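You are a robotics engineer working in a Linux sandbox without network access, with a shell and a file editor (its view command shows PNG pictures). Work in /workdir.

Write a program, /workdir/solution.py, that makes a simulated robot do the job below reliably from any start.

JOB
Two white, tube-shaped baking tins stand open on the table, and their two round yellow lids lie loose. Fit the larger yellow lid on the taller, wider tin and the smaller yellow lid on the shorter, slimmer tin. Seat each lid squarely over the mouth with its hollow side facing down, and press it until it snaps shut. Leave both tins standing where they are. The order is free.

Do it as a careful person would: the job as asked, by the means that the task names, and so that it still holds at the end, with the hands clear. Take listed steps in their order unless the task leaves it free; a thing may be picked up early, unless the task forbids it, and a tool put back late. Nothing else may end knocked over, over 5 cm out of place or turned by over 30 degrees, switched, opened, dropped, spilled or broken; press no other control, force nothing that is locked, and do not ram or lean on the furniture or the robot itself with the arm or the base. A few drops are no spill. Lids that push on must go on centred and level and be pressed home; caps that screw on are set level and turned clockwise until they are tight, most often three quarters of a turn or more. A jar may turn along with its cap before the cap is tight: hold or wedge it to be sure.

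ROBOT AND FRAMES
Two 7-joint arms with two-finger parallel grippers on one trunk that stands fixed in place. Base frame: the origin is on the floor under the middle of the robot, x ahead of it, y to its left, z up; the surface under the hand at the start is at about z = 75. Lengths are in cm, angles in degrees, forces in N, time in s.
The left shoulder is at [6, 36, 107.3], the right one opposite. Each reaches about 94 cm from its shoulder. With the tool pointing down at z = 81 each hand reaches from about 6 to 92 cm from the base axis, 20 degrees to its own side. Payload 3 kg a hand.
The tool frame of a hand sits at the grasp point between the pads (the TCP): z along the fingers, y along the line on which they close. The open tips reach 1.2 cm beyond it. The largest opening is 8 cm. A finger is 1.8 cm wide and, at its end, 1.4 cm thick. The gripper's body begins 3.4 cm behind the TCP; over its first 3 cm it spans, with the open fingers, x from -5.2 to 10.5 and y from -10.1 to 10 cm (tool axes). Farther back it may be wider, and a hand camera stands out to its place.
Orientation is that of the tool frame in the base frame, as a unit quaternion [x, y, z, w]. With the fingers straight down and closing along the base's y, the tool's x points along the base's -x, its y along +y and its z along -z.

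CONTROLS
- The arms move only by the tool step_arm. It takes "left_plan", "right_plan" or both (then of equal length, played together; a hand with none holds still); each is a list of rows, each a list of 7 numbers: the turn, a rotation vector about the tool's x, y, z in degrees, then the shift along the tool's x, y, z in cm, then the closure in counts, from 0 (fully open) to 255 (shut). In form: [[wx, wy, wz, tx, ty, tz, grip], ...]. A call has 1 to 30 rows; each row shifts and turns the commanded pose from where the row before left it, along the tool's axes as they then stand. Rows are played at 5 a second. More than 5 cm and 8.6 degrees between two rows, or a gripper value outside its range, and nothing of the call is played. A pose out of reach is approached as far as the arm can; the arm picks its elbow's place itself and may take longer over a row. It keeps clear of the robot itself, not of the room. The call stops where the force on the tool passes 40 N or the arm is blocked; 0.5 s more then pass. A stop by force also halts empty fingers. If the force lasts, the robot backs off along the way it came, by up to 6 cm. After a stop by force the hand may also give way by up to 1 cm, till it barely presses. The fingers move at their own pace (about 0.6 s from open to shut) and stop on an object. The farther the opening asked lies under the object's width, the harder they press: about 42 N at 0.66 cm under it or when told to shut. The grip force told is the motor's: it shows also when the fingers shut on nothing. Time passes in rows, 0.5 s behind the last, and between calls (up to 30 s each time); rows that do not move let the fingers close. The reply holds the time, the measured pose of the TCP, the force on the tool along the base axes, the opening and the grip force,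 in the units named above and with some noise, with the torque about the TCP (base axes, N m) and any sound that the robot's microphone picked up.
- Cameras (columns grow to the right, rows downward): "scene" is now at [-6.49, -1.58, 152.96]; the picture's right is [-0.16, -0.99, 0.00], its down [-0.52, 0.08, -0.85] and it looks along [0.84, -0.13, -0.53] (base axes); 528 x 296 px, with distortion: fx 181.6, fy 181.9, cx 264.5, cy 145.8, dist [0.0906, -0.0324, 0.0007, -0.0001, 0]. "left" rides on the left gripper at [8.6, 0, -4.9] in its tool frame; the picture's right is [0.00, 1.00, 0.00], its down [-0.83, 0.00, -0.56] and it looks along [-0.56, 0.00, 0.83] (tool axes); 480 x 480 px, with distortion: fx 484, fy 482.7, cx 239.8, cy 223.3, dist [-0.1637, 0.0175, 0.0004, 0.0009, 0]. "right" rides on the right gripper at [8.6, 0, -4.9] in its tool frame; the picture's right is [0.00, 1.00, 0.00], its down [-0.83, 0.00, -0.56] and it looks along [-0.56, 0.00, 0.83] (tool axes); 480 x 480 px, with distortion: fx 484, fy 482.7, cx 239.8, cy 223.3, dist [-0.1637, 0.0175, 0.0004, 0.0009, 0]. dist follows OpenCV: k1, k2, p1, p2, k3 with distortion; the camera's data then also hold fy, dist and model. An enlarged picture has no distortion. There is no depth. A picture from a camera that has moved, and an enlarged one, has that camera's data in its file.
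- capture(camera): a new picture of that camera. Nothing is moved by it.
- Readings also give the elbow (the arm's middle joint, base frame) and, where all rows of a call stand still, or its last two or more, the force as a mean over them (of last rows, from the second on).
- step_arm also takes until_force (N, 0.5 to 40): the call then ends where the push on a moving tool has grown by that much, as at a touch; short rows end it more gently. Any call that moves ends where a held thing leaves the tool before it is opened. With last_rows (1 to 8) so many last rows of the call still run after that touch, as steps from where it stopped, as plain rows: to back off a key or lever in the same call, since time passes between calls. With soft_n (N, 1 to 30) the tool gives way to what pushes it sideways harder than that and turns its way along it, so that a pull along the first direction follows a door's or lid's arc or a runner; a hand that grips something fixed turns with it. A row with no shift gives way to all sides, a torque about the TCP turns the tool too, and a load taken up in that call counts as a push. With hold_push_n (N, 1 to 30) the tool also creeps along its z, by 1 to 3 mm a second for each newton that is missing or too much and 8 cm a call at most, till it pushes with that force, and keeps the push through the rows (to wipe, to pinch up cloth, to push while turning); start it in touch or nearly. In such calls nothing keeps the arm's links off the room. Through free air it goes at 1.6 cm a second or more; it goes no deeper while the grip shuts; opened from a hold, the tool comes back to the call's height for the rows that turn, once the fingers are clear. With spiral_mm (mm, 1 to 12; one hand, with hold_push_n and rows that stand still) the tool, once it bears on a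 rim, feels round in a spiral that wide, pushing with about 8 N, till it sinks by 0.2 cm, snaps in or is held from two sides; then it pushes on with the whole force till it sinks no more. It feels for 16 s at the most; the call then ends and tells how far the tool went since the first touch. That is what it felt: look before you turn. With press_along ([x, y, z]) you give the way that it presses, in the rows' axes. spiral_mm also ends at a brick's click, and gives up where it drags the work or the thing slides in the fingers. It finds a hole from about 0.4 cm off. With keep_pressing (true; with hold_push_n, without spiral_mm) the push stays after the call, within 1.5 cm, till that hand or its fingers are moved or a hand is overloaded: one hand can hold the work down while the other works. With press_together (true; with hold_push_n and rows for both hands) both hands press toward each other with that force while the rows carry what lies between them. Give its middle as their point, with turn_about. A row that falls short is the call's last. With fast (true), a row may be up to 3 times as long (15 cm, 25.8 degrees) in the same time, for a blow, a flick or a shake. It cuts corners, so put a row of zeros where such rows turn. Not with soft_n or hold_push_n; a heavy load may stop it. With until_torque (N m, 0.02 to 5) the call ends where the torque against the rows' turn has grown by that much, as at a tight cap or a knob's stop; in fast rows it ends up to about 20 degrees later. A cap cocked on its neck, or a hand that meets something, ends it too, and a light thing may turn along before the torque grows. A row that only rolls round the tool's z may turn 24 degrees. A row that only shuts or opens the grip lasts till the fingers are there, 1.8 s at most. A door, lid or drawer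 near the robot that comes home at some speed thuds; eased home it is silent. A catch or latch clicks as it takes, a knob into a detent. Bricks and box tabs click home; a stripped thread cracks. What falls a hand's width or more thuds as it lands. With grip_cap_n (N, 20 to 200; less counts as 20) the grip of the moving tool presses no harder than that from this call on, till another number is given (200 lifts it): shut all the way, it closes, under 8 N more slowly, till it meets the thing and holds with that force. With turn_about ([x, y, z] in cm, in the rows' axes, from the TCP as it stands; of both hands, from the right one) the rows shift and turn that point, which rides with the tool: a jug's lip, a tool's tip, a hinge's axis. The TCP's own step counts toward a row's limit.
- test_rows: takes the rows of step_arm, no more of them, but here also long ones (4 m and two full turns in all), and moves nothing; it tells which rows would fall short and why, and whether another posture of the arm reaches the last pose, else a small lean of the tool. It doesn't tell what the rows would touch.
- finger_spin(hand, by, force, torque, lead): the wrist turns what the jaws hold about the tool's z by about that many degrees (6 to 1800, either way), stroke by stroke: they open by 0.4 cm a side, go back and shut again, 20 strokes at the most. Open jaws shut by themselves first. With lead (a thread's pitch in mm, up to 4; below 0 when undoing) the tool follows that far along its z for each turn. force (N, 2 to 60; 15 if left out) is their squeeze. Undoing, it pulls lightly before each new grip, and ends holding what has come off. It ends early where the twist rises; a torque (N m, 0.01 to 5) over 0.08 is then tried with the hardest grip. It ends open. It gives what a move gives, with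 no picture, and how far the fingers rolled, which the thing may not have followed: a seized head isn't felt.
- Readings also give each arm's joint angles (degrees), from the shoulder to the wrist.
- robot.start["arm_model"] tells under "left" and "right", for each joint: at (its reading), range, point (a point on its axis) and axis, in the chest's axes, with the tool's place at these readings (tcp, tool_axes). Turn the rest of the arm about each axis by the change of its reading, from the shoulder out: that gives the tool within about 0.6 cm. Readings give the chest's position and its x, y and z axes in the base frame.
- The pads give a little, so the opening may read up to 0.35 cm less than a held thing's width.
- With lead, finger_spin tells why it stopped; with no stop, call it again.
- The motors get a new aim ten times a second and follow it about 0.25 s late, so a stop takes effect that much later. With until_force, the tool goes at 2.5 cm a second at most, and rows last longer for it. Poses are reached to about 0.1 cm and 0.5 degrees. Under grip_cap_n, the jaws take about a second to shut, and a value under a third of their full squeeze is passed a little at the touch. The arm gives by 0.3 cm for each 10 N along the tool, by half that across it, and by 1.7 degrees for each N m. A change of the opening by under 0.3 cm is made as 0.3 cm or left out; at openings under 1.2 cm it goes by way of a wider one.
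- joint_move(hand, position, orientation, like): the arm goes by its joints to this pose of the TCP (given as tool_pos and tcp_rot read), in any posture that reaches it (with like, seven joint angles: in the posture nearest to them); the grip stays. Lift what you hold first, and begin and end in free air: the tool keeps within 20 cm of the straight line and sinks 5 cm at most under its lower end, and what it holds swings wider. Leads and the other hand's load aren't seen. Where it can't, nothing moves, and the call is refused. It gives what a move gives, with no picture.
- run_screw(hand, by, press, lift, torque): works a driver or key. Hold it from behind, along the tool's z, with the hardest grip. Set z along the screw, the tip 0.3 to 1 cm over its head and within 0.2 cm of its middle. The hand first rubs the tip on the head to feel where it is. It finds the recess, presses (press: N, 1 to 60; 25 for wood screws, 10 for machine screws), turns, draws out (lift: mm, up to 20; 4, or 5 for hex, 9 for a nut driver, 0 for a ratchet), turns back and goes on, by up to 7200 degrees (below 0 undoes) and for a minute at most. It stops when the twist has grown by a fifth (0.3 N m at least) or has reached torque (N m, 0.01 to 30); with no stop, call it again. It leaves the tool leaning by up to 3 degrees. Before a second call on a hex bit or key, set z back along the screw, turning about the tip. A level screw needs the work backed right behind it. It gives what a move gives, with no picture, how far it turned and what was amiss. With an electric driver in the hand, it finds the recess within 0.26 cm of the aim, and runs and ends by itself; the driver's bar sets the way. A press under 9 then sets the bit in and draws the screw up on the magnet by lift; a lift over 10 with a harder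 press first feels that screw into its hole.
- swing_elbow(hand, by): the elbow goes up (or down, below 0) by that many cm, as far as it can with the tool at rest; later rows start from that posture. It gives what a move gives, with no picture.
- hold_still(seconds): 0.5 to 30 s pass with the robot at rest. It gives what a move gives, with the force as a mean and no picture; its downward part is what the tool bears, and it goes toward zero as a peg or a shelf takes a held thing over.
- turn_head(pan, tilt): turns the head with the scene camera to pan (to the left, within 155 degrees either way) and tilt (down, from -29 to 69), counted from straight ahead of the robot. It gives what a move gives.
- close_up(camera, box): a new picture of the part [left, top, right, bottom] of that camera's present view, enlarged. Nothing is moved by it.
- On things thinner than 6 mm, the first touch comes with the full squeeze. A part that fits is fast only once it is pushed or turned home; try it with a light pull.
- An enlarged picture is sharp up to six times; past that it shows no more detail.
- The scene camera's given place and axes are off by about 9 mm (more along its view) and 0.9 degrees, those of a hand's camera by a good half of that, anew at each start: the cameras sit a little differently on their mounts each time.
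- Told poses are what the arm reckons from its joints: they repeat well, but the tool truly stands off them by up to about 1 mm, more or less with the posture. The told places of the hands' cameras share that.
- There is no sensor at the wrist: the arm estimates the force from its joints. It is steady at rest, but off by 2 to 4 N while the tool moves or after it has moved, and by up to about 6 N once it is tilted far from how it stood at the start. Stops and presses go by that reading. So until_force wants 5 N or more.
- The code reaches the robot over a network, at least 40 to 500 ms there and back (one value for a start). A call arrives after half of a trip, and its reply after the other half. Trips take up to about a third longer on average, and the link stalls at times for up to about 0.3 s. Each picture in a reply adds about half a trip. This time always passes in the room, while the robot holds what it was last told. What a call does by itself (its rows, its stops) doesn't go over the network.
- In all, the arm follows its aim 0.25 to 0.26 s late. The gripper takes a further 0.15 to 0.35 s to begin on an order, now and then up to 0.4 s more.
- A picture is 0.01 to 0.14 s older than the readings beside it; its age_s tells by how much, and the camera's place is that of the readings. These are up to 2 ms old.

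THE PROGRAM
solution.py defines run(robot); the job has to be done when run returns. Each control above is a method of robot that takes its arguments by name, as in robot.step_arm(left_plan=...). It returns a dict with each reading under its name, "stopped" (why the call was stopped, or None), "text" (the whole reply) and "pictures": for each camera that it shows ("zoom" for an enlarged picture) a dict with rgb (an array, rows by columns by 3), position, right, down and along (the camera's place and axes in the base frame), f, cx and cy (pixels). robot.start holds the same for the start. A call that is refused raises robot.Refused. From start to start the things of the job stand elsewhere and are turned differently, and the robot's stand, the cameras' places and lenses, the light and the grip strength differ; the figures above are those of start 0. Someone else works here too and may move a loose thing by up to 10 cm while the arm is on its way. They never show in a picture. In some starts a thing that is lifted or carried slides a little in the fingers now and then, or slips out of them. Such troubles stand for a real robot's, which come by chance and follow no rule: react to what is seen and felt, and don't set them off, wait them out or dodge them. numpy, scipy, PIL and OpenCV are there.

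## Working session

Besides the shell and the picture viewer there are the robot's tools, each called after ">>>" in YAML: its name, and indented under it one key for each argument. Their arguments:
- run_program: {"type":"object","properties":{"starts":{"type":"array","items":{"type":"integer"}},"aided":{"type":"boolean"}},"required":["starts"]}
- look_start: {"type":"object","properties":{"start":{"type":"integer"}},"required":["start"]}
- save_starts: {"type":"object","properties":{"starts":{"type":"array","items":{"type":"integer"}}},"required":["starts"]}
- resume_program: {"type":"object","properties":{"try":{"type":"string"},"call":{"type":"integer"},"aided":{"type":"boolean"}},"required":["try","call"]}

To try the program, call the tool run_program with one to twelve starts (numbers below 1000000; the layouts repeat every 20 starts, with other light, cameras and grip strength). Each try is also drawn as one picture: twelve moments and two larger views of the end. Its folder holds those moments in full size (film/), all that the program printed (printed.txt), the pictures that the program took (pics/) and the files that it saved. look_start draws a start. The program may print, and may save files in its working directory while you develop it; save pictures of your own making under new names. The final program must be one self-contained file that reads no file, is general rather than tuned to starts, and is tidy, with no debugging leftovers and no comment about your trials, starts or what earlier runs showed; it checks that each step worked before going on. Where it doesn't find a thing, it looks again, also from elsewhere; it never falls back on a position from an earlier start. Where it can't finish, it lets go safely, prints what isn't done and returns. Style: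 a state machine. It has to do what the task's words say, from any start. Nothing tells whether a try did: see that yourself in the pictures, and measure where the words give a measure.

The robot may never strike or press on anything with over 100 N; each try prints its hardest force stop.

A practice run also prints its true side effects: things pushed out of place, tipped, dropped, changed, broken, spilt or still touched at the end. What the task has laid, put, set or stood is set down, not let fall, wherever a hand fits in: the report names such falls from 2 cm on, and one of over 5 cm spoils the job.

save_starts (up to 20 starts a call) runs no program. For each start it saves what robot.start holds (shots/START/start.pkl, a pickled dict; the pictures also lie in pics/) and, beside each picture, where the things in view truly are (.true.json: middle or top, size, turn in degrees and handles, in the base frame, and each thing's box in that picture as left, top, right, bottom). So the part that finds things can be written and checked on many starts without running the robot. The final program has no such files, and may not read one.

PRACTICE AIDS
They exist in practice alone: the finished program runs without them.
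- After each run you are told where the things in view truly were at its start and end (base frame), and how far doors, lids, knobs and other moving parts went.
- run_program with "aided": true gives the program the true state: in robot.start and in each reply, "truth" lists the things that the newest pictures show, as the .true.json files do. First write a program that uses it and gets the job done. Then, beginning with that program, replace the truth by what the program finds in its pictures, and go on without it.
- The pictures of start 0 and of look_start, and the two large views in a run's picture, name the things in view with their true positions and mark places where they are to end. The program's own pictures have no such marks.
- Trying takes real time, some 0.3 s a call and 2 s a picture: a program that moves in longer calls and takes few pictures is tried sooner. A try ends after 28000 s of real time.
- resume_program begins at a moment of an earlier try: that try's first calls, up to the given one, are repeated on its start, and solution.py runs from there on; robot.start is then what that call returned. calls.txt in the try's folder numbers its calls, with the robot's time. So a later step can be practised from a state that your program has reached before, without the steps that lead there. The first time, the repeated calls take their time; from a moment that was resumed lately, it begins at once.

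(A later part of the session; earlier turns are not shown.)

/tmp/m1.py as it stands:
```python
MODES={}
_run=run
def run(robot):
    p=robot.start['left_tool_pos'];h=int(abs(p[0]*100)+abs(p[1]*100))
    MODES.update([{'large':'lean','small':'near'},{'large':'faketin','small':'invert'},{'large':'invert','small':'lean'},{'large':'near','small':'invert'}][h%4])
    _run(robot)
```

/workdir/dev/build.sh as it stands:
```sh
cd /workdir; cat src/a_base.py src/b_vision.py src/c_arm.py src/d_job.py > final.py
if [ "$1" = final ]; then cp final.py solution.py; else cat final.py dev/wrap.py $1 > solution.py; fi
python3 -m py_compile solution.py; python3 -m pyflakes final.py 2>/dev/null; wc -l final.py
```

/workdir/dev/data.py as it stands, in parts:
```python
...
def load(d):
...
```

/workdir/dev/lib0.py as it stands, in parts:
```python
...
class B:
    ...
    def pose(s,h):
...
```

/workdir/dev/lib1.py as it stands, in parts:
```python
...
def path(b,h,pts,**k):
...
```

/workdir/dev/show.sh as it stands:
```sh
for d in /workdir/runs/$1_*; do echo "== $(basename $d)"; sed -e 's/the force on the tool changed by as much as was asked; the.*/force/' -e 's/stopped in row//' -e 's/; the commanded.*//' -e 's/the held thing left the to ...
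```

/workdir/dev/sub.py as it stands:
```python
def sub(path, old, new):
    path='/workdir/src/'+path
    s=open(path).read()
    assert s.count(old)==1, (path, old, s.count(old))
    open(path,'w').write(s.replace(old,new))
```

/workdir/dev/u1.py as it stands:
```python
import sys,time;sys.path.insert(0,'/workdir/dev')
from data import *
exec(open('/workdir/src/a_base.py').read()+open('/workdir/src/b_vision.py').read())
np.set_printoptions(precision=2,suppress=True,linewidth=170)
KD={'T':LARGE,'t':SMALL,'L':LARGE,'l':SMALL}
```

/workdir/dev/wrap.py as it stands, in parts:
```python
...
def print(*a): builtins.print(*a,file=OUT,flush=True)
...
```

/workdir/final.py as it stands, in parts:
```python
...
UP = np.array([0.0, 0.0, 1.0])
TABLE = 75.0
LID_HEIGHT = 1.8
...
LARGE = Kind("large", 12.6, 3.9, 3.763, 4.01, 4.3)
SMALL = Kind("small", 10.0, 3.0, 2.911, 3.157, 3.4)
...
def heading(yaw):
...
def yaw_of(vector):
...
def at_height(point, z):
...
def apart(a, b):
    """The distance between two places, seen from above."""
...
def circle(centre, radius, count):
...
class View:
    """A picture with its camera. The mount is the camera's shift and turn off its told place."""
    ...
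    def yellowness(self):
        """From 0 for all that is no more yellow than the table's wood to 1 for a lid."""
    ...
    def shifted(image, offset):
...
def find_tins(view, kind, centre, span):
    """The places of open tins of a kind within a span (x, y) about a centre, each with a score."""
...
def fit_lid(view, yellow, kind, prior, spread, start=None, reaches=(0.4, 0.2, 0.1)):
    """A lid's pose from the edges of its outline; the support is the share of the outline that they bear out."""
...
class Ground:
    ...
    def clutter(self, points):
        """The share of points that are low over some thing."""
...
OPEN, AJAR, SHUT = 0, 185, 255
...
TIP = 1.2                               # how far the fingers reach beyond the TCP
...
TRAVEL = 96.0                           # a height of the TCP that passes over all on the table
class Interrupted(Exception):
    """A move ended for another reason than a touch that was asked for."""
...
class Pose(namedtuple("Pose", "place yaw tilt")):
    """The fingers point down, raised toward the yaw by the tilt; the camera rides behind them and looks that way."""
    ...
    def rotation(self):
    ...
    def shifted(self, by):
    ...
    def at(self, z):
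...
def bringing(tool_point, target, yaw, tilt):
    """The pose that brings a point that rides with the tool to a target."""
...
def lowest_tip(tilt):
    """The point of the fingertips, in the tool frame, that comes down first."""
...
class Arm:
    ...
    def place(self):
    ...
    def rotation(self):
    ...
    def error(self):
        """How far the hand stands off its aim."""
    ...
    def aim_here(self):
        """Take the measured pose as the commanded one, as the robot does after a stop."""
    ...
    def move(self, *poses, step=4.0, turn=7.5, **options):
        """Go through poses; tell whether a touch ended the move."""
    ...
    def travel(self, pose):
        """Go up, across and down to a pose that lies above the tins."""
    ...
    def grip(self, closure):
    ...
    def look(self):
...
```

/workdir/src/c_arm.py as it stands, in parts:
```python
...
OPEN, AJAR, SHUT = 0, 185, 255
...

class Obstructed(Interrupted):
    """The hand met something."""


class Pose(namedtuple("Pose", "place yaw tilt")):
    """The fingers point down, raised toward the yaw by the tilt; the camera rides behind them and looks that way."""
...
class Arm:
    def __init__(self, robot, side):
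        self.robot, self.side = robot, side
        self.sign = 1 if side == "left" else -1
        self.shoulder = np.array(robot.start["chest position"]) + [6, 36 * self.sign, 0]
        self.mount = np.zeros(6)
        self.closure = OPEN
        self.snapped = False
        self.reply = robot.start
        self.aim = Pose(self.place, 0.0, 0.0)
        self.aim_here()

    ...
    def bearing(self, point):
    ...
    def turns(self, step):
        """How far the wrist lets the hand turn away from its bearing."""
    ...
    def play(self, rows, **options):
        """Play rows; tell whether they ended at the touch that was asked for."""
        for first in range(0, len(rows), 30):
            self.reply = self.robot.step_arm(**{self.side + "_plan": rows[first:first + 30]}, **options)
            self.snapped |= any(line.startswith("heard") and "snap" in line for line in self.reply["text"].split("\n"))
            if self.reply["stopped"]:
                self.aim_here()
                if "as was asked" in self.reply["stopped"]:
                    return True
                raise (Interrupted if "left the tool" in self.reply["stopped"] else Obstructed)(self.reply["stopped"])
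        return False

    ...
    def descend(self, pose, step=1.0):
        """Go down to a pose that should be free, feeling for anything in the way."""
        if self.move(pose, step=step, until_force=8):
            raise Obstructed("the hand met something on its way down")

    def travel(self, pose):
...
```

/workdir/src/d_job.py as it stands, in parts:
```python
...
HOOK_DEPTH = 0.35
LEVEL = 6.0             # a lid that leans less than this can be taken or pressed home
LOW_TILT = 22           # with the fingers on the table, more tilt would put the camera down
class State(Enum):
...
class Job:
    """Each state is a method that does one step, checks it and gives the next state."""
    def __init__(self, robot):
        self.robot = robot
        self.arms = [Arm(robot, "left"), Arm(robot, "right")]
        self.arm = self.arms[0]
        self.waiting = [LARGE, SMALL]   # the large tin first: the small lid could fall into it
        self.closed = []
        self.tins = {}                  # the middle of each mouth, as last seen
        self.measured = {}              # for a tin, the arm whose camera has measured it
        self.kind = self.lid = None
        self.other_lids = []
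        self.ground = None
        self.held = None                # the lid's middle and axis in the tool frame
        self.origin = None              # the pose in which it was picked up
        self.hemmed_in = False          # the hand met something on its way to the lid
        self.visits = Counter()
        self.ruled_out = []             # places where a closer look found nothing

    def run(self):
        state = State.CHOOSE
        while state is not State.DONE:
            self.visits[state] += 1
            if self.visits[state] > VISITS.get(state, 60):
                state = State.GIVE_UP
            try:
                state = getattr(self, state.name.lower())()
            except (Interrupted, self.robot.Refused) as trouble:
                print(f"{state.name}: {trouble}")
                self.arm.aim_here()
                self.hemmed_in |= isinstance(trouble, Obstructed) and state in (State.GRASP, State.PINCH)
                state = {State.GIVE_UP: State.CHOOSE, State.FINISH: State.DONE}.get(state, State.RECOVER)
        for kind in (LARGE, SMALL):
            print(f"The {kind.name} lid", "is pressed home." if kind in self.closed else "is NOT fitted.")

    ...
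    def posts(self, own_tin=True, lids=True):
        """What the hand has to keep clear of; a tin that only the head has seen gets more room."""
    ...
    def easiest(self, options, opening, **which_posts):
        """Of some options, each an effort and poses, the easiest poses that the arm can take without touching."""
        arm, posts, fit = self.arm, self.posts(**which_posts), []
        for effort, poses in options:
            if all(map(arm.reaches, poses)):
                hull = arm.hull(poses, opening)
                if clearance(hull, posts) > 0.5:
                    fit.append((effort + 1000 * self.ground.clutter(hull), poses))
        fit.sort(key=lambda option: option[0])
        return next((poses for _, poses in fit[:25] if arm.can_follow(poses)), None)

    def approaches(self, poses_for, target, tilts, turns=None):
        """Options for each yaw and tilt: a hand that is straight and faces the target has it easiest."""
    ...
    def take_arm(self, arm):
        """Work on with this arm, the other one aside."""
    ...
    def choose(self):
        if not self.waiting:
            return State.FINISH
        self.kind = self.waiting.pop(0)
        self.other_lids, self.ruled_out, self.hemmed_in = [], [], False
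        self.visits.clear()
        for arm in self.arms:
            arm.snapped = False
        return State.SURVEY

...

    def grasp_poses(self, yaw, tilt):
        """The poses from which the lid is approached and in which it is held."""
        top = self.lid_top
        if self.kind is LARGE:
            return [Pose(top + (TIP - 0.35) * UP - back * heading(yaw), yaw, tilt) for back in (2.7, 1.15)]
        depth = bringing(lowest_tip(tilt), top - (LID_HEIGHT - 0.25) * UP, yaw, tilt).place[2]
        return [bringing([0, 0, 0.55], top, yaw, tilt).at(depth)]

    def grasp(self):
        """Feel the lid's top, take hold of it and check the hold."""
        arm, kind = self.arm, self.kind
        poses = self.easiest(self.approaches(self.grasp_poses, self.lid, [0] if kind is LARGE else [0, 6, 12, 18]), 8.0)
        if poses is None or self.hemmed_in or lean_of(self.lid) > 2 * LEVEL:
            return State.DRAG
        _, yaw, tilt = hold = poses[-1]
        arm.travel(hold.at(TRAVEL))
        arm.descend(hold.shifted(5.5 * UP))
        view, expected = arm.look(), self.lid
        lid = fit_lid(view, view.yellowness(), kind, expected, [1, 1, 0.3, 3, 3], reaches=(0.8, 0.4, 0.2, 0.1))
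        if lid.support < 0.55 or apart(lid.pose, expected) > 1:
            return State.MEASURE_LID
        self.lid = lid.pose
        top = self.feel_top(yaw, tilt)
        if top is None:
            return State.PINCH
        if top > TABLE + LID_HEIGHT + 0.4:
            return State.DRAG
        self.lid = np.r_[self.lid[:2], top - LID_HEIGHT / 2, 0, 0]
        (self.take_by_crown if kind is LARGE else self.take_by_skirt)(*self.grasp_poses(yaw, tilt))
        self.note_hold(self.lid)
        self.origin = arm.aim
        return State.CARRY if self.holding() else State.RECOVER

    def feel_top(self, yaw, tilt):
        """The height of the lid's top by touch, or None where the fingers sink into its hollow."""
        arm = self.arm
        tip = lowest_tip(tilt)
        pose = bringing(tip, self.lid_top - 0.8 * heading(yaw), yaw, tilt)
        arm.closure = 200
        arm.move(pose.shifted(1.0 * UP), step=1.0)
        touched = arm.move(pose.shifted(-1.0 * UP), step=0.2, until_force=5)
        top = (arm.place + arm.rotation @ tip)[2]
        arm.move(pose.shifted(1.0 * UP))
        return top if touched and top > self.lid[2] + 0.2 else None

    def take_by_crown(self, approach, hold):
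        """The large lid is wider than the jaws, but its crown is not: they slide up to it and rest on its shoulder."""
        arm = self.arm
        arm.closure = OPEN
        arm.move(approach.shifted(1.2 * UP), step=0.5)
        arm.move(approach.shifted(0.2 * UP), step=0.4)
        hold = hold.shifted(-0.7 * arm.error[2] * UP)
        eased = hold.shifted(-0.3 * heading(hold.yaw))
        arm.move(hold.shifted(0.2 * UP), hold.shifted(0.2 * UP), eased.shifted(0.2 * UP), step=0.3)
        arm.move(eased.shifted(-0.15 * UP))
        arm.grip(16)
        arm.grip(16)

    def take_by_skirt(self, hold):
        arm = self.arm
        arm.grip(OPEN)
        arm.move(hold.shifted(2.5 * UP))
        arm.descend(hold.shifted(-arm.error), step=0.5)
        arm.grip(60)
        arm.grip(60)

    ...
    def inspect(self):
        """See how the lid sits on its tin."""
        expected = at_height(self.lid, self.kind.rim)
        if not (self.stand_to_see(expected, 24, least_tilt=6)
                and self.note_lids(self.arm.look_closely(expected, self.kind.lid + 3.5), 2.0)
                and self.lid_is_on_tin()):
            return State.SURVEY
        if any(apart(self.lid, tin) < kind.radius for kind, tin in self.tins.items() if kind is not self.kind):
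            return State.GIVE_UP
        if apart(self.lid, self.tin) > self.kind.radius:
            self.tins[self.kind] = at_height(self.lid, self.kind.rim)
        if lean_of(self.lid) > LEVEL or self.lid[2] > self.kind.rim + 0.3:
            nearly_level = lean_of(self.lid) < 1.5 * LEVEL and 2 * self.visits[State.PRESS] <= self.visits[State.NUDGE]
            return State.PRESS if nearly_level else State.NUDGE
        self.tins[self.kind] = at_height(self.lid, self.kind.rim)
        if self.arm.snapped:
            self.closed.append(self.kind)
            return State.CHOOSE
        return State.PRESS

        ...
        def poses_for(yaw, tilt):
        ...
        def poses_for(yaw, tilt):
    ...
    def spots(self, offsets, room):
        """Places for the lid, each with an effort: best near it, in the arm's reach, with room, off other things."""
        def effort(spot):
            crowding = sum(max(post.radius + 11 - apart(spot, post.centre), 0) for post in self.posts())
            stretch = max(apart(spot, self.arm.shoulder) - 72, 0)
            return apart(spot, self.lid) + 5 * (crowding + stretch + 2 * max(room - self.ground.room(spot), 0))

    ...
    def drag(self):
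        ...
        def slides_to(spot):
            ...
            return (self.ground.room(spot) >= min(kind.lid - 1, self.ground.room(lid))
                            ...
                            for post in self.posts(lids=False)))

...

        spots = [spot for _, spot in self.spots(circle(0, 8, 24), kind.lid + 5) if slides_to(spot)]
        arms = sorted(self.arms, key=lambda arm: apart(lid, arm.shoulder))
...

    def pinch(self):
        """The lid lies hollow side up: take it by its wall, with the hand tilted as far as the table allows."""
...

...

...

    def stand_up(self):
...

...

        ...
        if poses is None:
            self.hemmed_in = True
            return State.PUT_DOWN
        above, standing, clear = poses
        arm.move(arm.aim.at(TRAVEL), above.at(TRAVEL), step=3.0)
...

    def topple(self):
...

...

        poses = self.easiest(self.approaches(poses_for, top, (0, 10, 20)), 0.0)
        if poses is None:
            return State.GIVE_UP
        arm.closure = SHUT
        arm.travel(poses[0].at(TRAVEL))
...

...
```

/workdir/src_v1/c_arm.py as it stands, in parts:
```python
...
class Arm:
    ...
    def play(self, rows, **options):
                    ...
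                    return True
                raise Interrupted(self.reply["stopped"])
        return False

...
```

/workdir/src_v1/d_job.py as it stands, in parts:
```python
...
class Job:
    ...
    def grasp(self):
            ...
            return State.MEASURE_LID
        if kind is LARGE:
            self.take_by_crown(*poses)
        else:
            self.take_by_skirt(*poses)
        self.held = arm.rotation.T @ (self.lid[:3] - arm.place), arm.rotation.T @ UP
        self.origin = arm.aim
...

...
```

```bash
cd /workdir; bash dev/show.sh 047 110 | grep -E "==|^rel|top|Error" | head -90
```

```text
== 047_start105
top 76.89
rel 0.0 {} y0 z-0.14 w8.01 d1.44 dy0 | w7.73 g18.8 STOP : the held thing left 
rel 2.0 {} y2 z-0.14 w7.98 d1.42 dy1 | w7.73 g18.9 STOP : the held thing left 
rel 4.0 {} y6 z-0.13 w8.01 d1.41 dy2 | w7.73 g19.1 | up d1.75 t0 w7.73
rel 6.0 {} y10 z-0.15 w8.01 d1.47 dy2 | w7.77 g18.5 STOP : the held thing left 
rel 8.0 {} y14 z-0.18 w8.01 d1.49 dy2 | w7.73 g17.8 | up d1.83 t0 w7.73
rel 10.0 {} y19 z-0.19 w8.01 d1.72 dy-1 STOP : the held thing left 
rel 12.0 {} y-68 z-0.24 w8.01 d1.66 dy1 STOP : the held thing left 
rel 14.0 {} y-63 z-0.17 w7.94 d1.62 dy-3 | w7.66 g17.9 | up d1.94 t0 w7.66 STOP : the held thing left 
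rel 16.0 {} y-66 z-0.18 w8.01 d1.50 dy-1 | w7.77 g19.0 | up d1.74 t0 w7.73
rel 18.0 {} y-66 z-0.20 w8.01 d1.43 dy0 | w7.73 g17.7 | up d1.70 t0 w7.73
rel 20.0 {} y25 z-0.13 w8.01 d1.49 dy0 | w7.73 g19.0 | up d1.79 t0 w7.73
rel 22.0 {} y27 z-0.16 w8.01 d1.43 dy0 | w7.77 g18.8 | up d1.64 t0 w7.77
rel 24.0 {} y29 z-0.18 w8.01 d1.39 dy1 | w7.73 g19.1 STOP : the held thing left 
rel 26.0 {} y-148 z-0.10 w8.01 d1.40 dy1 | w7.77 g18.9 | up d1.68 t0 w7.77
rel 28.0 {} y-145 z-0.08 w8.01 d1.46 dy2 | w7.73 g19.0 | up d1.83 t0 w7.73
rel 30.0 {} y-140 z-0.19 w8.01 d1.51 dy1 | w7.63 g20.0 STOP : the held thing left 
rel 32.0 {} y-132 z-0.14 w8.01 d1.44 dy3 | w7.63 g19.2 | up d2.09 t0 w7.63
rel 34.0 {} y-125 z-0.18 w8.01 d1.55 dy-3 STOP : the held thing left 
rel 36.0 {} y-121 z-0.09 w7.98 d1.56 dy-3 | w7.7 g17.4 | up d1.96 t0 w7.7
rel 38.0 {} y57 z-0.08 w8.01 d1.45 dy-3 | w7.73 g18.8 STOP : the held thing left 
rel 40.0 {} y-125 z-0.15 w8.01 d1.43 dy-1 | w7.73 g18.7 | up d1.72 t0 w7.73
rel 42.0 {} y-124 z-0.15 w8.01 d1.41 dy-1 | w7.73 g19.5 | up d1.71 t0 w7.73
rel 44.0 {} y57 z-0.21 w8.01 d1.47 dy0 | w7.73 g18.7 STOP : the held thing left 
== 047_start118
top 76.83
rel 0.0 {} y0 z-0.14 w7.96 d1.52 dy0 | w7.75 g18.4 | up d1.75 t0 w7.72
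rel 2.0 {} y2 z-0.15 w7.99 d1.45 dy0 | w7.79 g19.0 | up d1.67 t0 w7.79
rel 4.0 {} y4 z-0.18 w7.99 d1.39 dy1 | w7.79 g18.3 | up d1.72 t0 w7.75
rel 6.0 {} y8 z-0.15 w7.99 d1.51 dy1 | w7.68 g19.4 | up d1.90 t0 w7.68
rel 8.0 {} y14 z-0.14 w7.99 d1.50 dy2 | w7.65 g17.6 | up d1.98 t0 w7.65
rel 10.0 {} y21 z-0.14 w7.99 d1.58 dy3 | w7.58 g18.6 | up d2.19 t0 w7.58
rel 12.0 {} y30 z-0.21 w7.99 d1.74 dy0 | w7.51 g0.1
rel 14.0 {} y-148 z-0.21 w7.99 d1.53 dy0 | w7.48 g0.1
rel 16.0 {} y-138 z-0.20 w7.99 d1.58 dy0 | w7.62 g18.8 STOP : the held thing left 
rel 18.0 {} y-142 z-0.18 w7.99 d1.48 dy0 | w7.68 g19.0 | up d1.89 t0 w7.68
rel 20.0 {} y-142 z-0.13 w7.99 d1.42 dy-1 | w7.72 g18.6 | up d1.76 t0 w7.72
rel 22.0 {} y-141 z-0.18 w7.99 d1.39 dy0 | w7.75 g18.4 | up d1.77 t0 w7.75
rel 24.0 {} y-139 z-0.20 w7.99 d1.35 dy0 | w7.72 g18.2 | up d1.83 t0 w7.72
rel 26.0 {} y-137 z-0.25 w7.99 d1.38 dy0 | w7.75 g17.9 | up d1.90 t0 w7.68
rel 28.0 {} y-133 z-0.21 w7.99 d1.46 dy1 | w7.75 g17.2 | up d1.97 t0 w7.65
rel 30.0 {} y-127 z-0.24 w7.99 d1.53 dy1 | w7.62 g17.6 STOP : the held thing left 
rel 32.0 {} y-119 z-0.10 w7.99 d1.52 dy2 | w7.55 g19.0 | up d2.22 t0 w7.55
rel 34.0 {} y-110 z-0.13 w7.99 d1.68 dy0 | w7.51 g0.1
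rel 36.0 {} y-16 z-0.22 w7.99 d1.60 dy-1 | w7.62 g16.7 | up d2.14 t0 w7.62
rel 38.0 {} y68 z-0.19 w7.99 d1.51 dy-1 | w7.58 g18.4 | up d2.14 t0 w7.58
rel 40.0 {} y65 z-0.21 w7.99 d1.49 dy-1 | w7.62 g19.1 | up d2.05 t0 w7.62
rel 42.0 {} y63 z-0.21 w7.99 d1.47 dy0 | w7.75 g18.7 | up d1.83 t0 w7.72
rel 44.0 {} y64 z-0.23 w7.99 d1.35 dy0 | w7.72 g18.1 | up d1.78 t0 w7.72
```

```bash
cd /workdir && cat > /tmp/e3.py <<'EOF'
s=open('/workdir/src/d_job.py').read()
a=s.index('    def grasp_poses(self');b=s.index('    def grasp(self):')
s=s[:a]+'''    def crown_pose(self, yaw, back):
        """The pose in which the fingertips pass just under the lid's top, this far behind its middle."""
        return Pose(self.lid_top + (TIP - 0.15) * UP - back * heading(yaw), yaw, 0)

    def grasp_poses(self, yaw, tilt):
        """The pose in which the lid is held, and others that the hand needs room for."""
        if self.kind is LARGE:
            return [self.crown_pose(yaw + turn, back) for turn, back in ((0, 1.15), (-FACET / 3, 2.7), (FACET / 3, 0))]
        depth = bringing(lowest_tip(tilt), self.lid_top - (LID_HEIGHT - 0.25) * UP, yaw, tilt).place[2]
        return [bringing([0, 0, 0.55], self.lid_top, yaw, tilt).at(depth)]

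'''+s[b:]
a=s.index('    def take_by_crown(self');b=s.index('    def take_by_skirt(')
s=s[:a]+'''    def take_by_crown(self, yaw):
        """The large lid is wider than the jaws: they rest on its shoulder and take its crown just behind the middle.

        How near the middle they get depends on how the crown's facets lie, so they try at several yaws.
        """
        arm = self.arm
        yaws = [yaw - FACET / 3, yaw, yaw + FACET / 3]
        arm.closure = OPEN
        arm.move(self.crown_pose(yaws[0], 2.7).shifted(UP), step=0.5)
        arm.move(self.crown_pose(yaws[0], 2.7), step=0.4)
        best = min(yaws, key=self.slide_up)
        if best != yaws[-1]:
            self.slide_up(best)
        eased = arm.aim.shifted(-0.2 * heading(best))
        arm.move(eased, eased.shifted(-0.35 * UP))
        arm.grip(16)
        arm.grip(16)

    def slide_up(self, yaw):
        """Slide the open jaws up to the crown, which centres it; tell how far ahead of them its middle stays."""
        arm = self.arm
        arm.move(*(self.crown_pose(yaw, back).shifted(-0.7 * arm.error[2] * UP) for back in (2.2, 1.15)), step=0.3)
        view, expected = arm.look(), self.lid + np.r_[0.3 * heading(yaw), 0, 0]
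        lid = fit_lid(view, view.yellowness(), LARGE, expected, [1, 1, 0.1, 0.3, 0.3], reaches=(0.6, 0.3, 0.1, 0.1))
        if lid.support < 0.5:
            raise Interrupted("the lid isn't between the jaws")
        self.lid[:2] = lid.pose[:2]
        return (self.lid[:3] - arm.place) @ heading(yaw)

'''+s[b:]
s=s.replace('''    def take_by_skirt(self, hold):
        arm = self.arm
''','''    def take_by_skirt(self, yaw, tilt):
        arm, (hold,) = self.arm, self.grasp_poses(yaw, tilt)
''')
s=s.replace('''        (self.take_by_crown if kind is LARGE else self.take_by_skirt)(*self.grasp_poses(yaw, tilt))
''','''        if kind is LARGE:
            self.take_by_crown(yaw)
        else:
            self.take_by_skirt(yaw, tilt)
''')
s=s.replace("_, yaw, tilt = hold = poses[-1]","_, yaw, tilt = hold = poses[0]")
s=s.replace('''LEVEL = 6.0 ''','''FACET = 22.5            # the crown of a lid has flats this far apart
LEVEL = 6.0 ''')
open('/workdir/src/d_job.py','w').write(s)
EOF
python3 /tmp/e3.py; cat > dev/x9.py <<'EOF'
# sweep with the probing grasp
_su=Job.slide_up
def slide_up(self,yaw):
    g=_su(self,yaw);t=self.robot.T['L'];a=self.arm
    self.line+=f' [{(yaw-t["yaw"]+11.25)%22.5-11.25:+.0f} {g:.2f}/{(np.array(t["centre"])-a.place)@heading(yaw):.2f}]'
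    return g
Job.slide_up=slide_up
def measure_lid(self):
    arm=self.arm;sp=self.robot
    arm.travel(Pose(at_height(self.lid,TRAVEL),0,0));arm.look()
    home=np.array(sp.T['L']['centre'])+[3,8,0]
    def see():
        arm.look();t=sp.T['L'];return np.array(t['centre']),t['yaw'],t['tilt']
    def d(c): return -(arm.rotation.T@(c-arm.place))[0]
    c,ly,_=see();self.lid=np.r_[c,0,0]
    arm.travel(Pose(at_height(c,81),0,0));top=self.feel_top(0,0);print('top',top)
    for rel in np.arange(0,23,1.9):
        c,ly,tl=see()
        if tl>5 or apart(c,home)>15: break
        want=yaw_of(home-c)
        yaw=min((ly+rel+22.5*k for k in range(-16,17) if -30<ly+rel+22.5*k<80),key=lambda y:abs((y-want+180)%360-180))
        self.lid=np.r_[c[:2],top-.9,0,0];self.line=f'rel {rel:.0f} y{yaw:.0f}'
        try:
            self.take_by_crown(yaw);self.line+=f' w{arm.width}';p=arm.aim
            if arm.squeeze>4:
                arm.move(p.shifted(3*UP),step=3);c,_,tl=see();self.line+=f' up d{d(c):.2f} w{arm.width}'
                arm.move(p.shifted(.25*UP),step=1)
        except Interrupted as e: self.line+=' STOP '+str(e)[28:44];arm.aim_here()
        try: arm.grip(OPEN);arm.move(arm.aim.shifted(2*UP))
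        except Interrupted: arm.aim_here()
        c,_,tl=see()
        if c[2]>76.3: self.line+=' STUCK';print(self.line);break
        print(self.line)
    return State.DONE
Job.measure_lid=measure_lid
EOF
bash dev/build.sh dev/x9.py
```

```text
1303 final.py
```

>>> run_program:
  starts: [118,117]
  aided: true

```text
start 118: the program ran to its end; ended at 323 s after 271 calls; force stops 2, the hardest at 40 N; side effects: none; picture: runs/048_start118/film.png
truly, at the start (base frame, cm): cocoa tin middle [55.4, 9.9, 81.3], turned 131.0 degrees; empty baking powder tin middle [68.9, -24.0, 80.0], turned -101.0 degrees; lid middle [60.0, 26.0, 75.9], turned -90.0 degrees; lid middle [58.0, -2.0, 75.9], turned -90.0 degrees; lid middle [82.0, 37.0, 85.3], turned -80.0 degrees; teaspoon middle [80.0, 25.0, 75.7], turned -15.0 degrees; choc spread jar middle [82.0, 37.0, 80.5], turned -80.0 degrees
truly, at the end (base frame, cm): cocoa tin middle [55.4, 9.9, 81.3], turned 131.0 degrees; empty baking powder tin middle [68.9, -24.0, 80.0], turned -101.0 degrees; lid middle [66.0, 35.9, 75.9], turned -97.0 degrees; choc spread jar middle [82.0, 37.0, 80.5], turned -80.0 degrees; teaspoon middle [80.0, 25.0, 75.7], turned -15.0 degrees; kitchen scale middle [94.0, 56.0, 75.9], turned -86.0 degrees; lid middle [58.0, -2.0, 75.9], turned -90.0 degrees; mug middle [98.9, 11.3, 79.8], turned -20.0 degrees; salt drum middle [106.4, 25.5, 84.0], turned -65.0 degrees; dial middle [80.0, 74.5, 79.8], turned to 0.0 degrees (shut 0.0, open 355.0); kitchen timer middle [80.0, 74.5, 76.7], turned -75.0 degrees; salt drum lid middle [106.4, 25.5, 92.8], turned -65.0 degrees
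truly, parts that move: dial turns from 0 (shut) to 355 (open) degrees: 0 at the start, 0 to 0 on the way, 0 at the end

start 117: the program ran to its end; ended at 291 s after 281 calls; force stops 1, the hardest at 40 N; side effects: none; picture: runs/048_start117/film.png
truly, at the start (base frame, cm): cocoa tin middle [55.8, 7.6, 81.3], turned -99.0 degrees; empty baking powder tin middle [71.3, -20.2, 80.0], turned 146.0 degrees; lid middle [65.0, 26.0, 75.9], turned -90.0 degrees; lid middle [63.0, -2.0, 75.9], turned -90.0 degrees; lid middle [87.0, 37.0, 85.3], turned -80.0 degrees
truly, at the end (base frame, cm): cocoa tin middle [55.8, 7.6, 81.3], turned -99.0 degrees; empty baking powder tin middle [71.3, -20.2, 80.0], turned 146.0 degrees; lid middle [70.3, 34.5, 75.9], turned -94.0 degrees; teaspoon middle [85.0, 25.0, 75.7], turned -15.0 degrees; lid middle [63.0, -2.0, 75.9], turned -90.0 degrees; mug middle [103.9, 11.3, 79.8], turned -20.0 degrees; salt drum middle [111.4, 25.5, 84.0], turned -65.0 degrees; salt drum lid middle [111.4, 25.5, 92.8], turned -65.0 degrees
truly, parts that move: dial turns from 0 (shut) to 355 (open) degrees: 0 at the start, 0 to 0 on the way, 0 at the end
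```

```bash
cd /workdir; bash dev/show.sh 048 130 | grep -E "==|^rel|top|Error|line" | head -90
```

```text
== 048_start117
top 76.78001199994
rel 0 y68 [-8 1.49/1.67] [+0 1.30/1.46] [+6 1.49/1.67] [-1 1.32/1.50] w7.79 up d1.70 w7.79
rel 2 y70 [-6 1.40/1.59] [+1 1.33/1.53] [+8 1.57/1.71] [-0 1.35/1.48] w7.78 up d1.72 w7.78
rel 4 y74 [-4 1.35/1.53] [+4 1.38/1.54] [-11 1.64/1.87] [-3 1.39/1.53] w7.82 up d1.65 w7.82
rel 6 y75 [-2 1.32/1.54] [+6 1.45/1.61] [-8 1.58/1.81] [-1 1.33/1.52] w7.79 up d1.68 w7.79
rel 8 y76 [+0 1.36/1.57] [+7 1.49/1.71] [-7 1.49/1.64] [+1 1.33/1.51] w7.78 up d1.76 w7.78
rel 10 y77 [+1 1.34/1.56] [+8 1.56/1.68] [-6 1.49/1.67] [+1 1.38/1.56] w7.81 up d1.66 w7.81
rel 11 y80 [+4 1.39/1.52] [-11 1.72/1.93] [-4 1.39/1.58] w7.77 up d1.81 w7.77
rel 13 y59 [+5 1.42/1.63] [-11 1.65/1.85] [-4 1.44/1.59] [+4 1.51/1.70] w7.75 up d1.83 w7.75
rel 15 y63 [+8 1.53/1.71] [-7 1.47/1.64] [+0 1.50/1.68] [-6 1.57/1.71] w7.7 up d2.06 w7.7
rel 17 y63 [+8 1.55/1.71] [-7 1.54/1.74] [+0 1.58/1.76] [-7 1.56/1.76] w7.66 up d2.11 w7.66
rel 19 y63 [-10 1.63/1.76] [-2 1.54/1.73] [+6 1.62/1.79] [-2 1.57/1.77] w7.71 up d1.96 w7.71 STOP : the force on t
rel 21 y63 [-9 1.57/1.74] [-1 1.34/1.48] [+6 1.41/1.62] [-2 1.34/1.53] w7.78 up d1.75 w7.78
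rel 23 y65 [-4 1.39/1.56] [+3 1.37/1.52] [+9 1.58/1.72] [+1 1.35/1.55] w7.79 up d1.70 w7.79
== 048_start118
top 76.8100095999232
rel 0 y68 [-6 1.59/1.60] [+2 1.41/1.47] [+8 1.66/1.74] [-1 1.48/1.55] STOP : the force on t
rel 2 y70 [-5 1.40/1.48] [+3 1.38/1.47] [+7 1.51/1.56] [-0 1.33/1.38] w7.75 up d1.75 w7.75
rel 4 y74 [-3 1.34/1.40] [+5 1.46/1.52] [-8 1.55/1.63] [+0 1.36/1.43] w7.82 up d1.61 w7.82
rel 6 y72 [-1 1.39/1.44] [+6 1.49/1.57] [-8 1.59/1.61] [+0 1.34/1.37] w7.79 up d1.64 w7.79
rel 8 y72 [+1 1.36/1.49] [+8 1.56/1.64] [-6 1.51/1.60] [+2 1.39/1.45] w7.79 up d1.75 w7.75
rel 10 y72 [+2 1.37/1.45] [+8 1.57/1.58] [-6 1.50/1.54] [+3 1.41/1.49] w7.75 up d1.71 w7.75
rel 11 y74 [+4 1.41/1.45] [+10 1.67/1.80] [-4 1.40/1.47] w7.79 up d1.86 w7.72
rel 13 y74 [+5 1.44/1.51] [-10 1.72/1.77] [-3 1.42/1.45] w7.79 up d1.67 w7.75
rel 15 y76 [+7 1.57/1.60] [-7 1.55/1.62] [+0 1.45/1.49] w7.75 up d1.70 w7.75 STOP : the force on t
rel 17 y78 [+8 1.57/1.59] [-7 1.52/1.60] [+0 1.32/1.35] w7.79 up d1.61 w7.79
rel 19 y59 [-11 1.72/1.74] [-4 1.37/1.43] [+4 1.41/1.46] [-4 1.39/1.49] w7.79 up d1.72 w7.75
rel 21 y-9 [-7 1.51/1.56] [+0 1.37/1.46] [+6 1.43/1.50] [-1 1.37/1.36] w7.82 up d1.57 w7.82
rel 23 y60 [-5 1.49/1.58] [+1 1.34/1.40] [+7 1.49/1.57] [-1 1.36/1.46] w7.82 up d1.55 w7.82
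```

```bash
cd /workdir && grep -n -i -B7 -A2 "stop" runs/048_start118/calls.txt | cut -c1-150 | head -50; grep -i -B6 "40 N" runs/045_start113/calls.txt runs/045_start105/calls.txt | cut -c1-150 | head -30; sed -n '28,45p' runs/048_start118/calls.txt | tr '\n' ';'
```

```text
28 39.2 s capture;29 41.5 s step_arm;30 41.8 s capture;31 44.2 s step_arm;32 44.5 s capture;33 46.6 s step_arm;34 46.9 s capture;35 48.2 s step_arm;36 49.5 s step_arm;37 50.6 s step_arm;38 51.6 s step_arm;39 51.8 s capture;40 52.2 s capture;41 54.5 s step_arm;42 55.9 s step_arm;43 57.8 s step_arm;44 58.0 s capture;45 60.4 s step_arm;
```

```bash
cd /workdir && ls runs/045_start117 | grep -E '^(3[5-9]|4[0-3])' | tr '\n' ' '; cat > /tmp/t.py <<'EOF'
exec(open('/workdir/dev/u1.py').read())
L=load('/workdir/runs/045_start117')
for tag,e in L.items():
    if 'SURVEY' in tag and 'dist' not in e['pic'] and int(tag[:2])<42:
        v=View(e['pic']);print(tag,[(k.name,[(round(s,2),p[:2]) for s,p in find_tins(v,k,np.array([66,0,75.]),(36,62))]) for k in (LARGE,SMALL)])
EOF
python3 /tmp/t.py; python3 dev/mont.py /tmp/m.png 2 560 runs/045_start117/{38SURVEY,41MEASURE_LID}.png
```

```text
35MEASURE_TIN.png 36MEASURE_TIN.png 37MEASURE_TIN.png 38MEASURE_TIN.png 39MEASURE_LID.png 40GRASP.png 41MEASURE_LID.png 42SURVEY.png 43SURVEY.png 01SURVEY [('large', [(np.float64(0.98), array([57. ,  7.5])), (np.float64(0.36), array([ 68.25, -19.75])), (np.float64(0.15), array([72.  , 30.75])), (np.float64(0.18), array([81.75, 34.  ])), (np.float64(0.18), array([100.5 ,  10.75]))]), ('small', [(np.float64(0.78), array([56.25,  7.5 ])), (np.float64(0.88), array([ 72.25, -20.75])), (np.float64(0.17), array([76.25, 31.5 ])), (np.float64(0.16), array([84., 35.]))])]
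19SURVEY [('large', [(np.float64(0.98), array([57. ,  7.5])), (np.float64(0.36), array([ 68.25, -19.75])), (np.float64(0.15), array([72.  , 30.75])), (np.float64(0.18), array([81.75, 34.  ])), (np.float64(0.18), array([100.5 ,  10.75]))]), ('small', [(np.float64(0.78), array([56.25,  7.5 ])), (np.float64(0.88), array([ 72.25, -20.75])), (np.float64(0.17), array([76.25, 31.5 ])), (np.float64(0.16), array([84., 35.]))])]
23SURVEY [('large', [(np.float64(0.98), array([57. ,  7.5])), (np.float64(0.36), array([ 68.25, -19.75])), (np.float64(0.15), array([72.  , 30.75])), (np.float64(0.19), array([81.75, 33.75])), (np.float64(0.18), array([100.5 ,  10.75]))]), ('small', [(np.float64(0.78), array([56.25,  7.5 ])), (np.float64(0.87), array([ 72.25, -20.75])), (np.float64(0.17), array([76.25, 31.5 ])), (np.float64(0.15), array([84., 35.]))])]
27SURVEY [('large', [(np.float64(0.98), array([57. ,  7.5])), (np.float64(0.36), array([ 68.25, -19.75])), (np.float64(0.15), array([72.  , 30.75])), (np.float64(0.19), array([81.75, 33.75])), (np.float64(0.18), array([100.5 ,  10.75]))]), ('small', [(np.float64(0.78), array([56.25,  7.5 ])), (np.float64(0.88), array([ 72.25, -20.75])), (np.float64(0.17), array([76.25, 31.5 ])), (np.float64(0.16), array([84., 35.]))])]
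31SURVEY [('large', [(np.float64(0.98), array([57. ,  7.5])), (np.float64(0.37), array([ 68.25, -19.75])), (np.float64(0.15), array([72.  , 30.75])), (np.float64(0.19), array([81.75, 33.75])), (np.float64(0.18), array([100.5 ,  10.75]))]), ('small', [(np.float64(0.78), array([56.25,  7.5 ])), (np.float64(0.48), array([64.75, -2.5 ])), (np.float64(0.88), array([ 72.25, -20.75])), (np.float64(0.17), array([76.25, 31.5 ])), (np.float64(0.16), array([84., 35.]))])][ WARN:0@0.005] global loadsave.cpp:275 findDecoder imread_('runs/045_start117/38SURVEY.png'): can't open/read file: check file path/integrity
```

View /tmp/m.png

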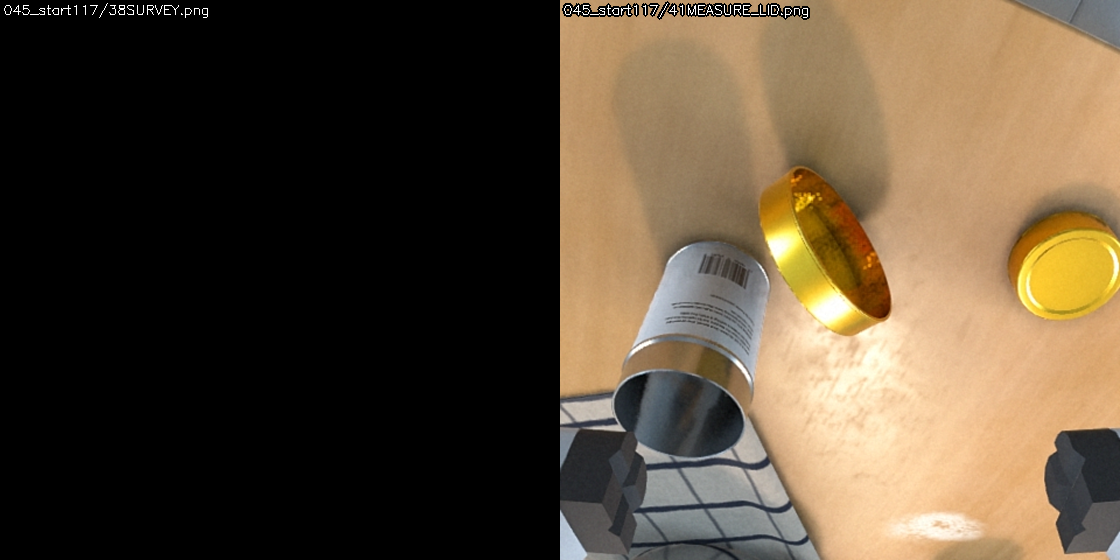

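```bash
cd /workdir && cat > /tmp/e4.py <<'EOF'
import sys; sys.path.insert(0,'/workdir/dev')
from sub import sub
sub('c_arm.py','''class Obstructed(Interrupted):
    """The hand met something."""


''','')
sub('c_arm.py','''raise (Interrupted if "left the tool" in self.reply["stopped"] else Obstructed)(self.reply["stopped"])''','''raise Interrupted(self.reply["stopped"])''')
sub('c_arm.py','''            raise Obstructed("the hand met something on its way down")
''','''            self.bumps.append(pose)
            raise Interrupted("the hand met something on its way down")

    def has_bumped(self, pose):
        """Whether the hand has met something on its way down to a pose like this one."""
        return any(apart(pose.place, bump.place) < 5 and heading(pose.yaw) @ heading(bump.yaw) > 0.5
                   for bump in self.bumps)
''')
sub('c_arm.py','''        self.snapped = False
''','''        self.snapped = False
        self.bumps = []
''')
sub('d_job.py','''                self.hemmed_in |= isinstance(trouble, Obstructed) and state in (State.GRASP, State.PINCH)
''','')
sub('d_job.py','''        self.hemmed_in = False          # the hand met something on its way to the lid
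''','')
sub('d_job.py','self.other_lids, self.ruled_out, self.hemmed_in = [], [], False','self.other_lids, self.ruled_out = [], []')
sub('d_job.py','poses is None or self.hemmed_in or','poses is None or')
sub('d_job.py','''            self.hemmed_in = True
            return State.PUT_DOWN
''','''            return State.GIVE_UP
''')
sub('d_job.py','''            if all(map(arm.reaches, poses)):
''','''            if all(map(arm.reaches, poses)) and not arm.has_bumped(poses[0]):
''')
sub('d_job.py','effort + 1000 * self.ground.clutter(hull)','effort + 3000 * self.ground.clutter(hull)')
sub('d_job.py','''        arm.move(pose.shifted(1.0 * UP), step=1.0)
        touched''','''        arm.descend(pose.shifted(1.0 * UP))
        touched''')
sub('d_job.py','''        arm.move(self.crown_pose(yaws[0], 2.7), step=0.4)''','''        arm.descend(self.crown_pose(yaws[0], 2.7), step=0.4)''')
sub('d_job.py','''crowding = sum(max(post.radius + 11 - apart(spot, post.centre), 0) for post in self.posts())''',
 '''crowding = sum(max(post.radius + 11 - apart(spot, post.centre), 0) ** 2 / 2 for post in self.posts())''')
sub('d_job.py','''        poses = self.easiest(self.approaches(poses_for, top, (0, 10, 20)), 0.0)
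        if poses is None:
            return State.GIVE_UP
''','''        poses = self.easiest(self.approaches(poses_for, top, (0, 10, 20, 30, 40)), 0.0)
        if poses is None:
            return State.DRAG
''')
s=open('/workdir/src/d_job.py').read()
a=s.index('        spots = [spot for _, spot in self.spots(circle');b=s.index('    def pinch(self):')
s=s[:a]+'''        spots = [(effort, spot) for effort, spot in self.spots(circle(0, 8, 18), kind.lid + 5) if slides_to(spot)]
        touches = {-kind.lid - 2.2: 0, -0.5 * kind.lid: 300, 0.2 * kind.lid: 450, 0.6 * kind.lid: 600}
        for arm in sorted(self.arms, key=lambda arm: apart(lid, arm.shoulder)):
            self.take_arm(arm)
            options = [(effort + touches[ahead] + abs(turn) / 2 + tilt,
                        poses_for(arm.bearing(lid) + turn, tilt, spot, ahead))
                       for (effort, spot), ahead, turn, tilt in product(spots, touches, arm.turns(20), (0, LOW_TILT))]
            poses = self.easiest(options, 0.0, lids=False)
            if poses is not None:
                arm.closure = SHUT
                arm.travel(poses[0].at(TRAVEL))
                arm.descend(poses[0].shifted((2 * (self.lid[2] - TABLE) + 1.2) * UP))
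                arm.move(poses[0], step=0.3, until_force=6)
                pressing = arm.aim.shifted(-0.3 * UP)
                arm.move(pressing, pressing.shifted(poses[-1].place - poses[0].place), step=0.6, until_force=20)
                arm.move(arm.aim.shifted(3 * UP), step=1.0)
                return State.SURVEY
        return State.GIVE_UP

'''+s[b:]
open('/workdir/src/d_job.py','w').write(s)
EOF
python3 /tmp/e4.py; grep -n hemmed src/*.py; bash dev/build.sh "dev/x5.py /tmp/m1.py"; sed -n '/def grasp(self)/,/def take_by_crown/p' src/d_job.py
```

```text
1304 final.py
    def grasp(self):
        """Feel the lid's top, take hold of it and check the hold."""
        arm, kind = self.arm, self.kind
        poses = self.easiest(self.approaches(self.grasp_poses, self.lid, [0] if kind is LARGE else [0, 6, 12, 18]), 8.0)
        if poses is None or lean_of(self.lid) > 2 * LEVEL:
            return State.DRAG
        _, yaw, tilt = hold = poses[0]
        arm.travel(hold.at(TRAVEL))
        arm.descend(hold.shifted(5.5 * UP))
        view, expected = arm.look(), self.lid
        lid = fit_lid(view, view.yellowness(), kind, expected, [1, 1, 0.3, 3, 3], reaches=(0.8, 0.4, 0.2, 0.1))
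        if lid.support < 0.55 or apart(lid.pose, expected) > 1:
            return State.MEASURE_LID
        self.lid = lid.pose
        top = self.feel_top(yaw, tilt)
        if top is None:
            return State.PINCH
        if top > TABLE + LID_HEIGHT + 0.4:
            return State.DRAG
        self.lid = np.r_[self.lid[:2], top - LID_HEIGHT / 2, 0, 0]
        if kind is LARGE:
            self.take_by_crown(yaw)
        else:
            self.take_by_skirt(yaw, tilt)
        self.note_hold(self.lid)
        self.origin = arm.aim
        return State.CARRY if self.holding() else State.RECOVER

    def feel_top(self, yaw, tilt):
        """The height of the lid's top by touch, or None where the fingers sink into its hollow."""
        arm = self.arm
        tip = lowest_tip(tilt)
        pose = bringing(tip, self.lid_top - 0.8 * heading(yaw), yaw, tilt)
        arm.closure = 200
        arm.descend(pose.shifted(1.0 * UP))
        touched = arm.move(pose.shifted(-1.0 * UP), step=0.2, until_force=5)
        top = (arm.place + arm.rotation @ tip)[2]
        arm.move(pose.shifted(1.0 * UP))
        return top if touched and top > self.lid[2] + 0.2 else None

    def take_by_crown(self, yaw):
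```

>>> run_program:
  starts: [113,117,121,122,127,131]
  aided: true

```text
start 113: the program ran to its end; ended at 286 s after 220 calls; force stops 1, the hardest at 40 N; side effects: none; picture: runs/049_start113/film.png
truly, at the start (base frame, cm): cocoa tin middle [69.2, 31.1, 81.3], turned -6.0 degrees; empty baking powder tin middle [67.2, -40.8, 80.0], turned -98.0 degrees; lid middle [65.0, 21.0, 75.9], turned -90.0 degrees; lid middle [63.0, -7.0, 75.9], turned -90.0 degrees; lid middle [87.0, 32.0, 85.3], turned -80.0 degrees; choc spread jar middle [87.0, 32.0, 80.5], turned -80.0 degrees; teaspoon middle [85.0, 20.0, 75.7], turned -15.0 degrees
truly, at the end (base frame, cm): cocoa tin middle [69.3, 31.0, 81.3], turned -5.0 degrees; empty baking powder tin middle [67.3, -40.8, 80.0], turned -96.0 degrees; lid middle [67.3, -40.8, 84.5], turned 107.0 degrees; lid middle [69.3, 31.0, 87.0], turned -139.0 degrees
truly, parts that move: kitchen scale tare button slides from 0 (shut) to 2 (open) mm: -0 at the start, -0 to -0 on the way, -0 at the end; dial turns from 0 (shut) to 355 (open) degrees: 0 at the start, 0 to 0 on the way, 0 at the end

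start 117: the program ran to its end; ended at 312 s after 191 calls; force stops 0; side effects: none; picture: runs/049_start117/film.png
truly, at the start (base frame, cm): cocoa tin middle [55.8, 7.6, 81.3], turned -99.0 degrees; empty baking powder tin middle [71.3, -20.2, 80.0], turned 146.0 degrees; lid middle [65.0, 26.0, 75.9], turned -90.0 degrees; lid middle [63.0, -2.0, 75.9], turned -90.0 degrees; lid middle [87.0, 37.0, 85.3], turned -80.0 degrees
truly, at the end (base frame, cm): cocoa tin middle [55.8, 7.6, 81.3], turned -98.0 degrees; empty baking powder tin middle [71.3, -20.2, 80.0], turned 146.0 degrees
truly, parts that move: kitchen scale tare button slides from 0 (shut) to 2 (open) mm: -0 at the start, -0 to -0 on the way, -0 at the end; dial turns from 0 (shut) to 355 (open) degrees: 0 at the start, 0 to 0 on the way, 0 at the end

start 121: the program ran to its end; ended at 294 s after 176 calls; force stops 0; side effects: none; picture: runs/049_start121/film.png
truly, at the start (base frame, cm): cocoa tin middle [57.8, 6.9, 81.3], turned 173.0 degrees; empty baking powder tin middle [54.6, -26.5, 80.0], turned 155.0 degrees; lid middle [82.0, 32.0, 85.3], turned -80.0 degrees; lid middle [60.0, 21.0, 75.9], turned -90.0 degrees; choc spread jar middle [82.0, 32.0, 80.5], turned -80.0 degrees; lid middle [58.0, -7.0, 75.9], turned -90.0 degrees; teaspoon middle [80.0, 20.0, 75.7], turned -15.0 degrees; kitchen scale tare button middle [85.8, 44.9, 76.9], slid to -0.0 (shut 0.0, open 0.2)
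truly, at the end (base frame, cm): cocoa tin middle [57.8, 6.8, 81.3], turned 174.0 degrees; empty baking powder tin middle [54.6, -26.5, 80.0], turned 155.0 degrees; lid middle [54.6, -26.5, 84.5], turned -99.0 degrees
truly, parts that move: kitchen scale tare button slides from 0 (shut) to 2 (open) mm: -0 at the start, -0 to -0 on the way, -0 at the end

start 122: the program ran to its end; ended at 304 s after 194 calls; force stops 0; side effects: cocoa/cap was dropped, not set down; baking powder/cap was dropped, not set down; picture: runs/049_start122/film.png
truly, at the start (base frame, cm): cocoa tin middle [64.1, 14.0, 81.3], turned 89.0 degrees; empty baking powder tin middle [64.3, -24.7, 80.0], turned 15.0 degrees; lid middle [70.0, 26.0, 75.9], turned -90.0 degrees; lid middle [68.0, -2.0, 75.9], turned -90.0 degrees
truly, at the end (base frame, cm): cocoa tin middle [64.1, 13.9, 81.3], turned 90.0 degrees; empty baking powder tin middle [64.3, -24.6, 80.0], turned 16.0 degrees; lid middle [64.3, -24.6, 84.5], turned -122.0 degrees

start 127: the program ran to its end; ended at 468 s after 231 calls; force stops 0; side effects: none; picture: runs/049_start127/film.png
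truly, at the start (base frame, cm): cocoa tin middle [66.5, -0.5, 81.3], turned 99.0 degrees; empty baking powder tin middle [65.1, -35.7, 80.0], turned 103.0 degrees; lid middle [65.0, 16.0, 75.9], turned -90.0 degrees; lid middle [63.0, -12.0, 75.9], turned -90.0 degrees
truly, at the end (base frame, cm): cocoa tin middle [66.6, -0.6, 81.3], turned 100.0 degrees; empty baking powder tin middle [65.2, -35.6, 80.0], turned 103.0 degrees; lid middle [65.2, -35.6, 84.5], turned -101.0 degrees

start 131: the program ran to its end; ended at 215 s after 156 calls; force stops 0; side effects: none; picture: runs/049_start131/film.png
truly, at the start (base frame, cm): cocoa tin middle [61.4, 12.6, 81.3], turned -161.0 degrees; empty baking powder tin middle [59.5, -15.7, 80.0], turned -162.0 degrees; lid middle [65.0, 26.0, 75.9], turned -90.0 degrees; lid middle [87.0, 37.0, 85.3], turned -80.0 degrees; lid middle [63.0, -2.0, 75.9], turned -90.0 degrees; choc spread jar middle [87.0, 37.0, 80.5], turned -80.0 degrees; teaspoon middle [85.0, 25.0, 75.7], turned -15.0 degrees; checked tea towel middle [97.9, -20.7, 75.2], its own corners [[92.0, -39.5, 75.1], [91.9, -39.4, 75.3], [117.4, -23.5, 75.3], [117.5, -23.6, 75.1]], 51% lying open
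truly, at the end (base frame, cm): cocoa tin middle [61.4, 12.6, 81.3], turned -159.0 degrees; empty baking powder tin middle [59.5, -15.7, 80.0], turned -162.0 degrees
```

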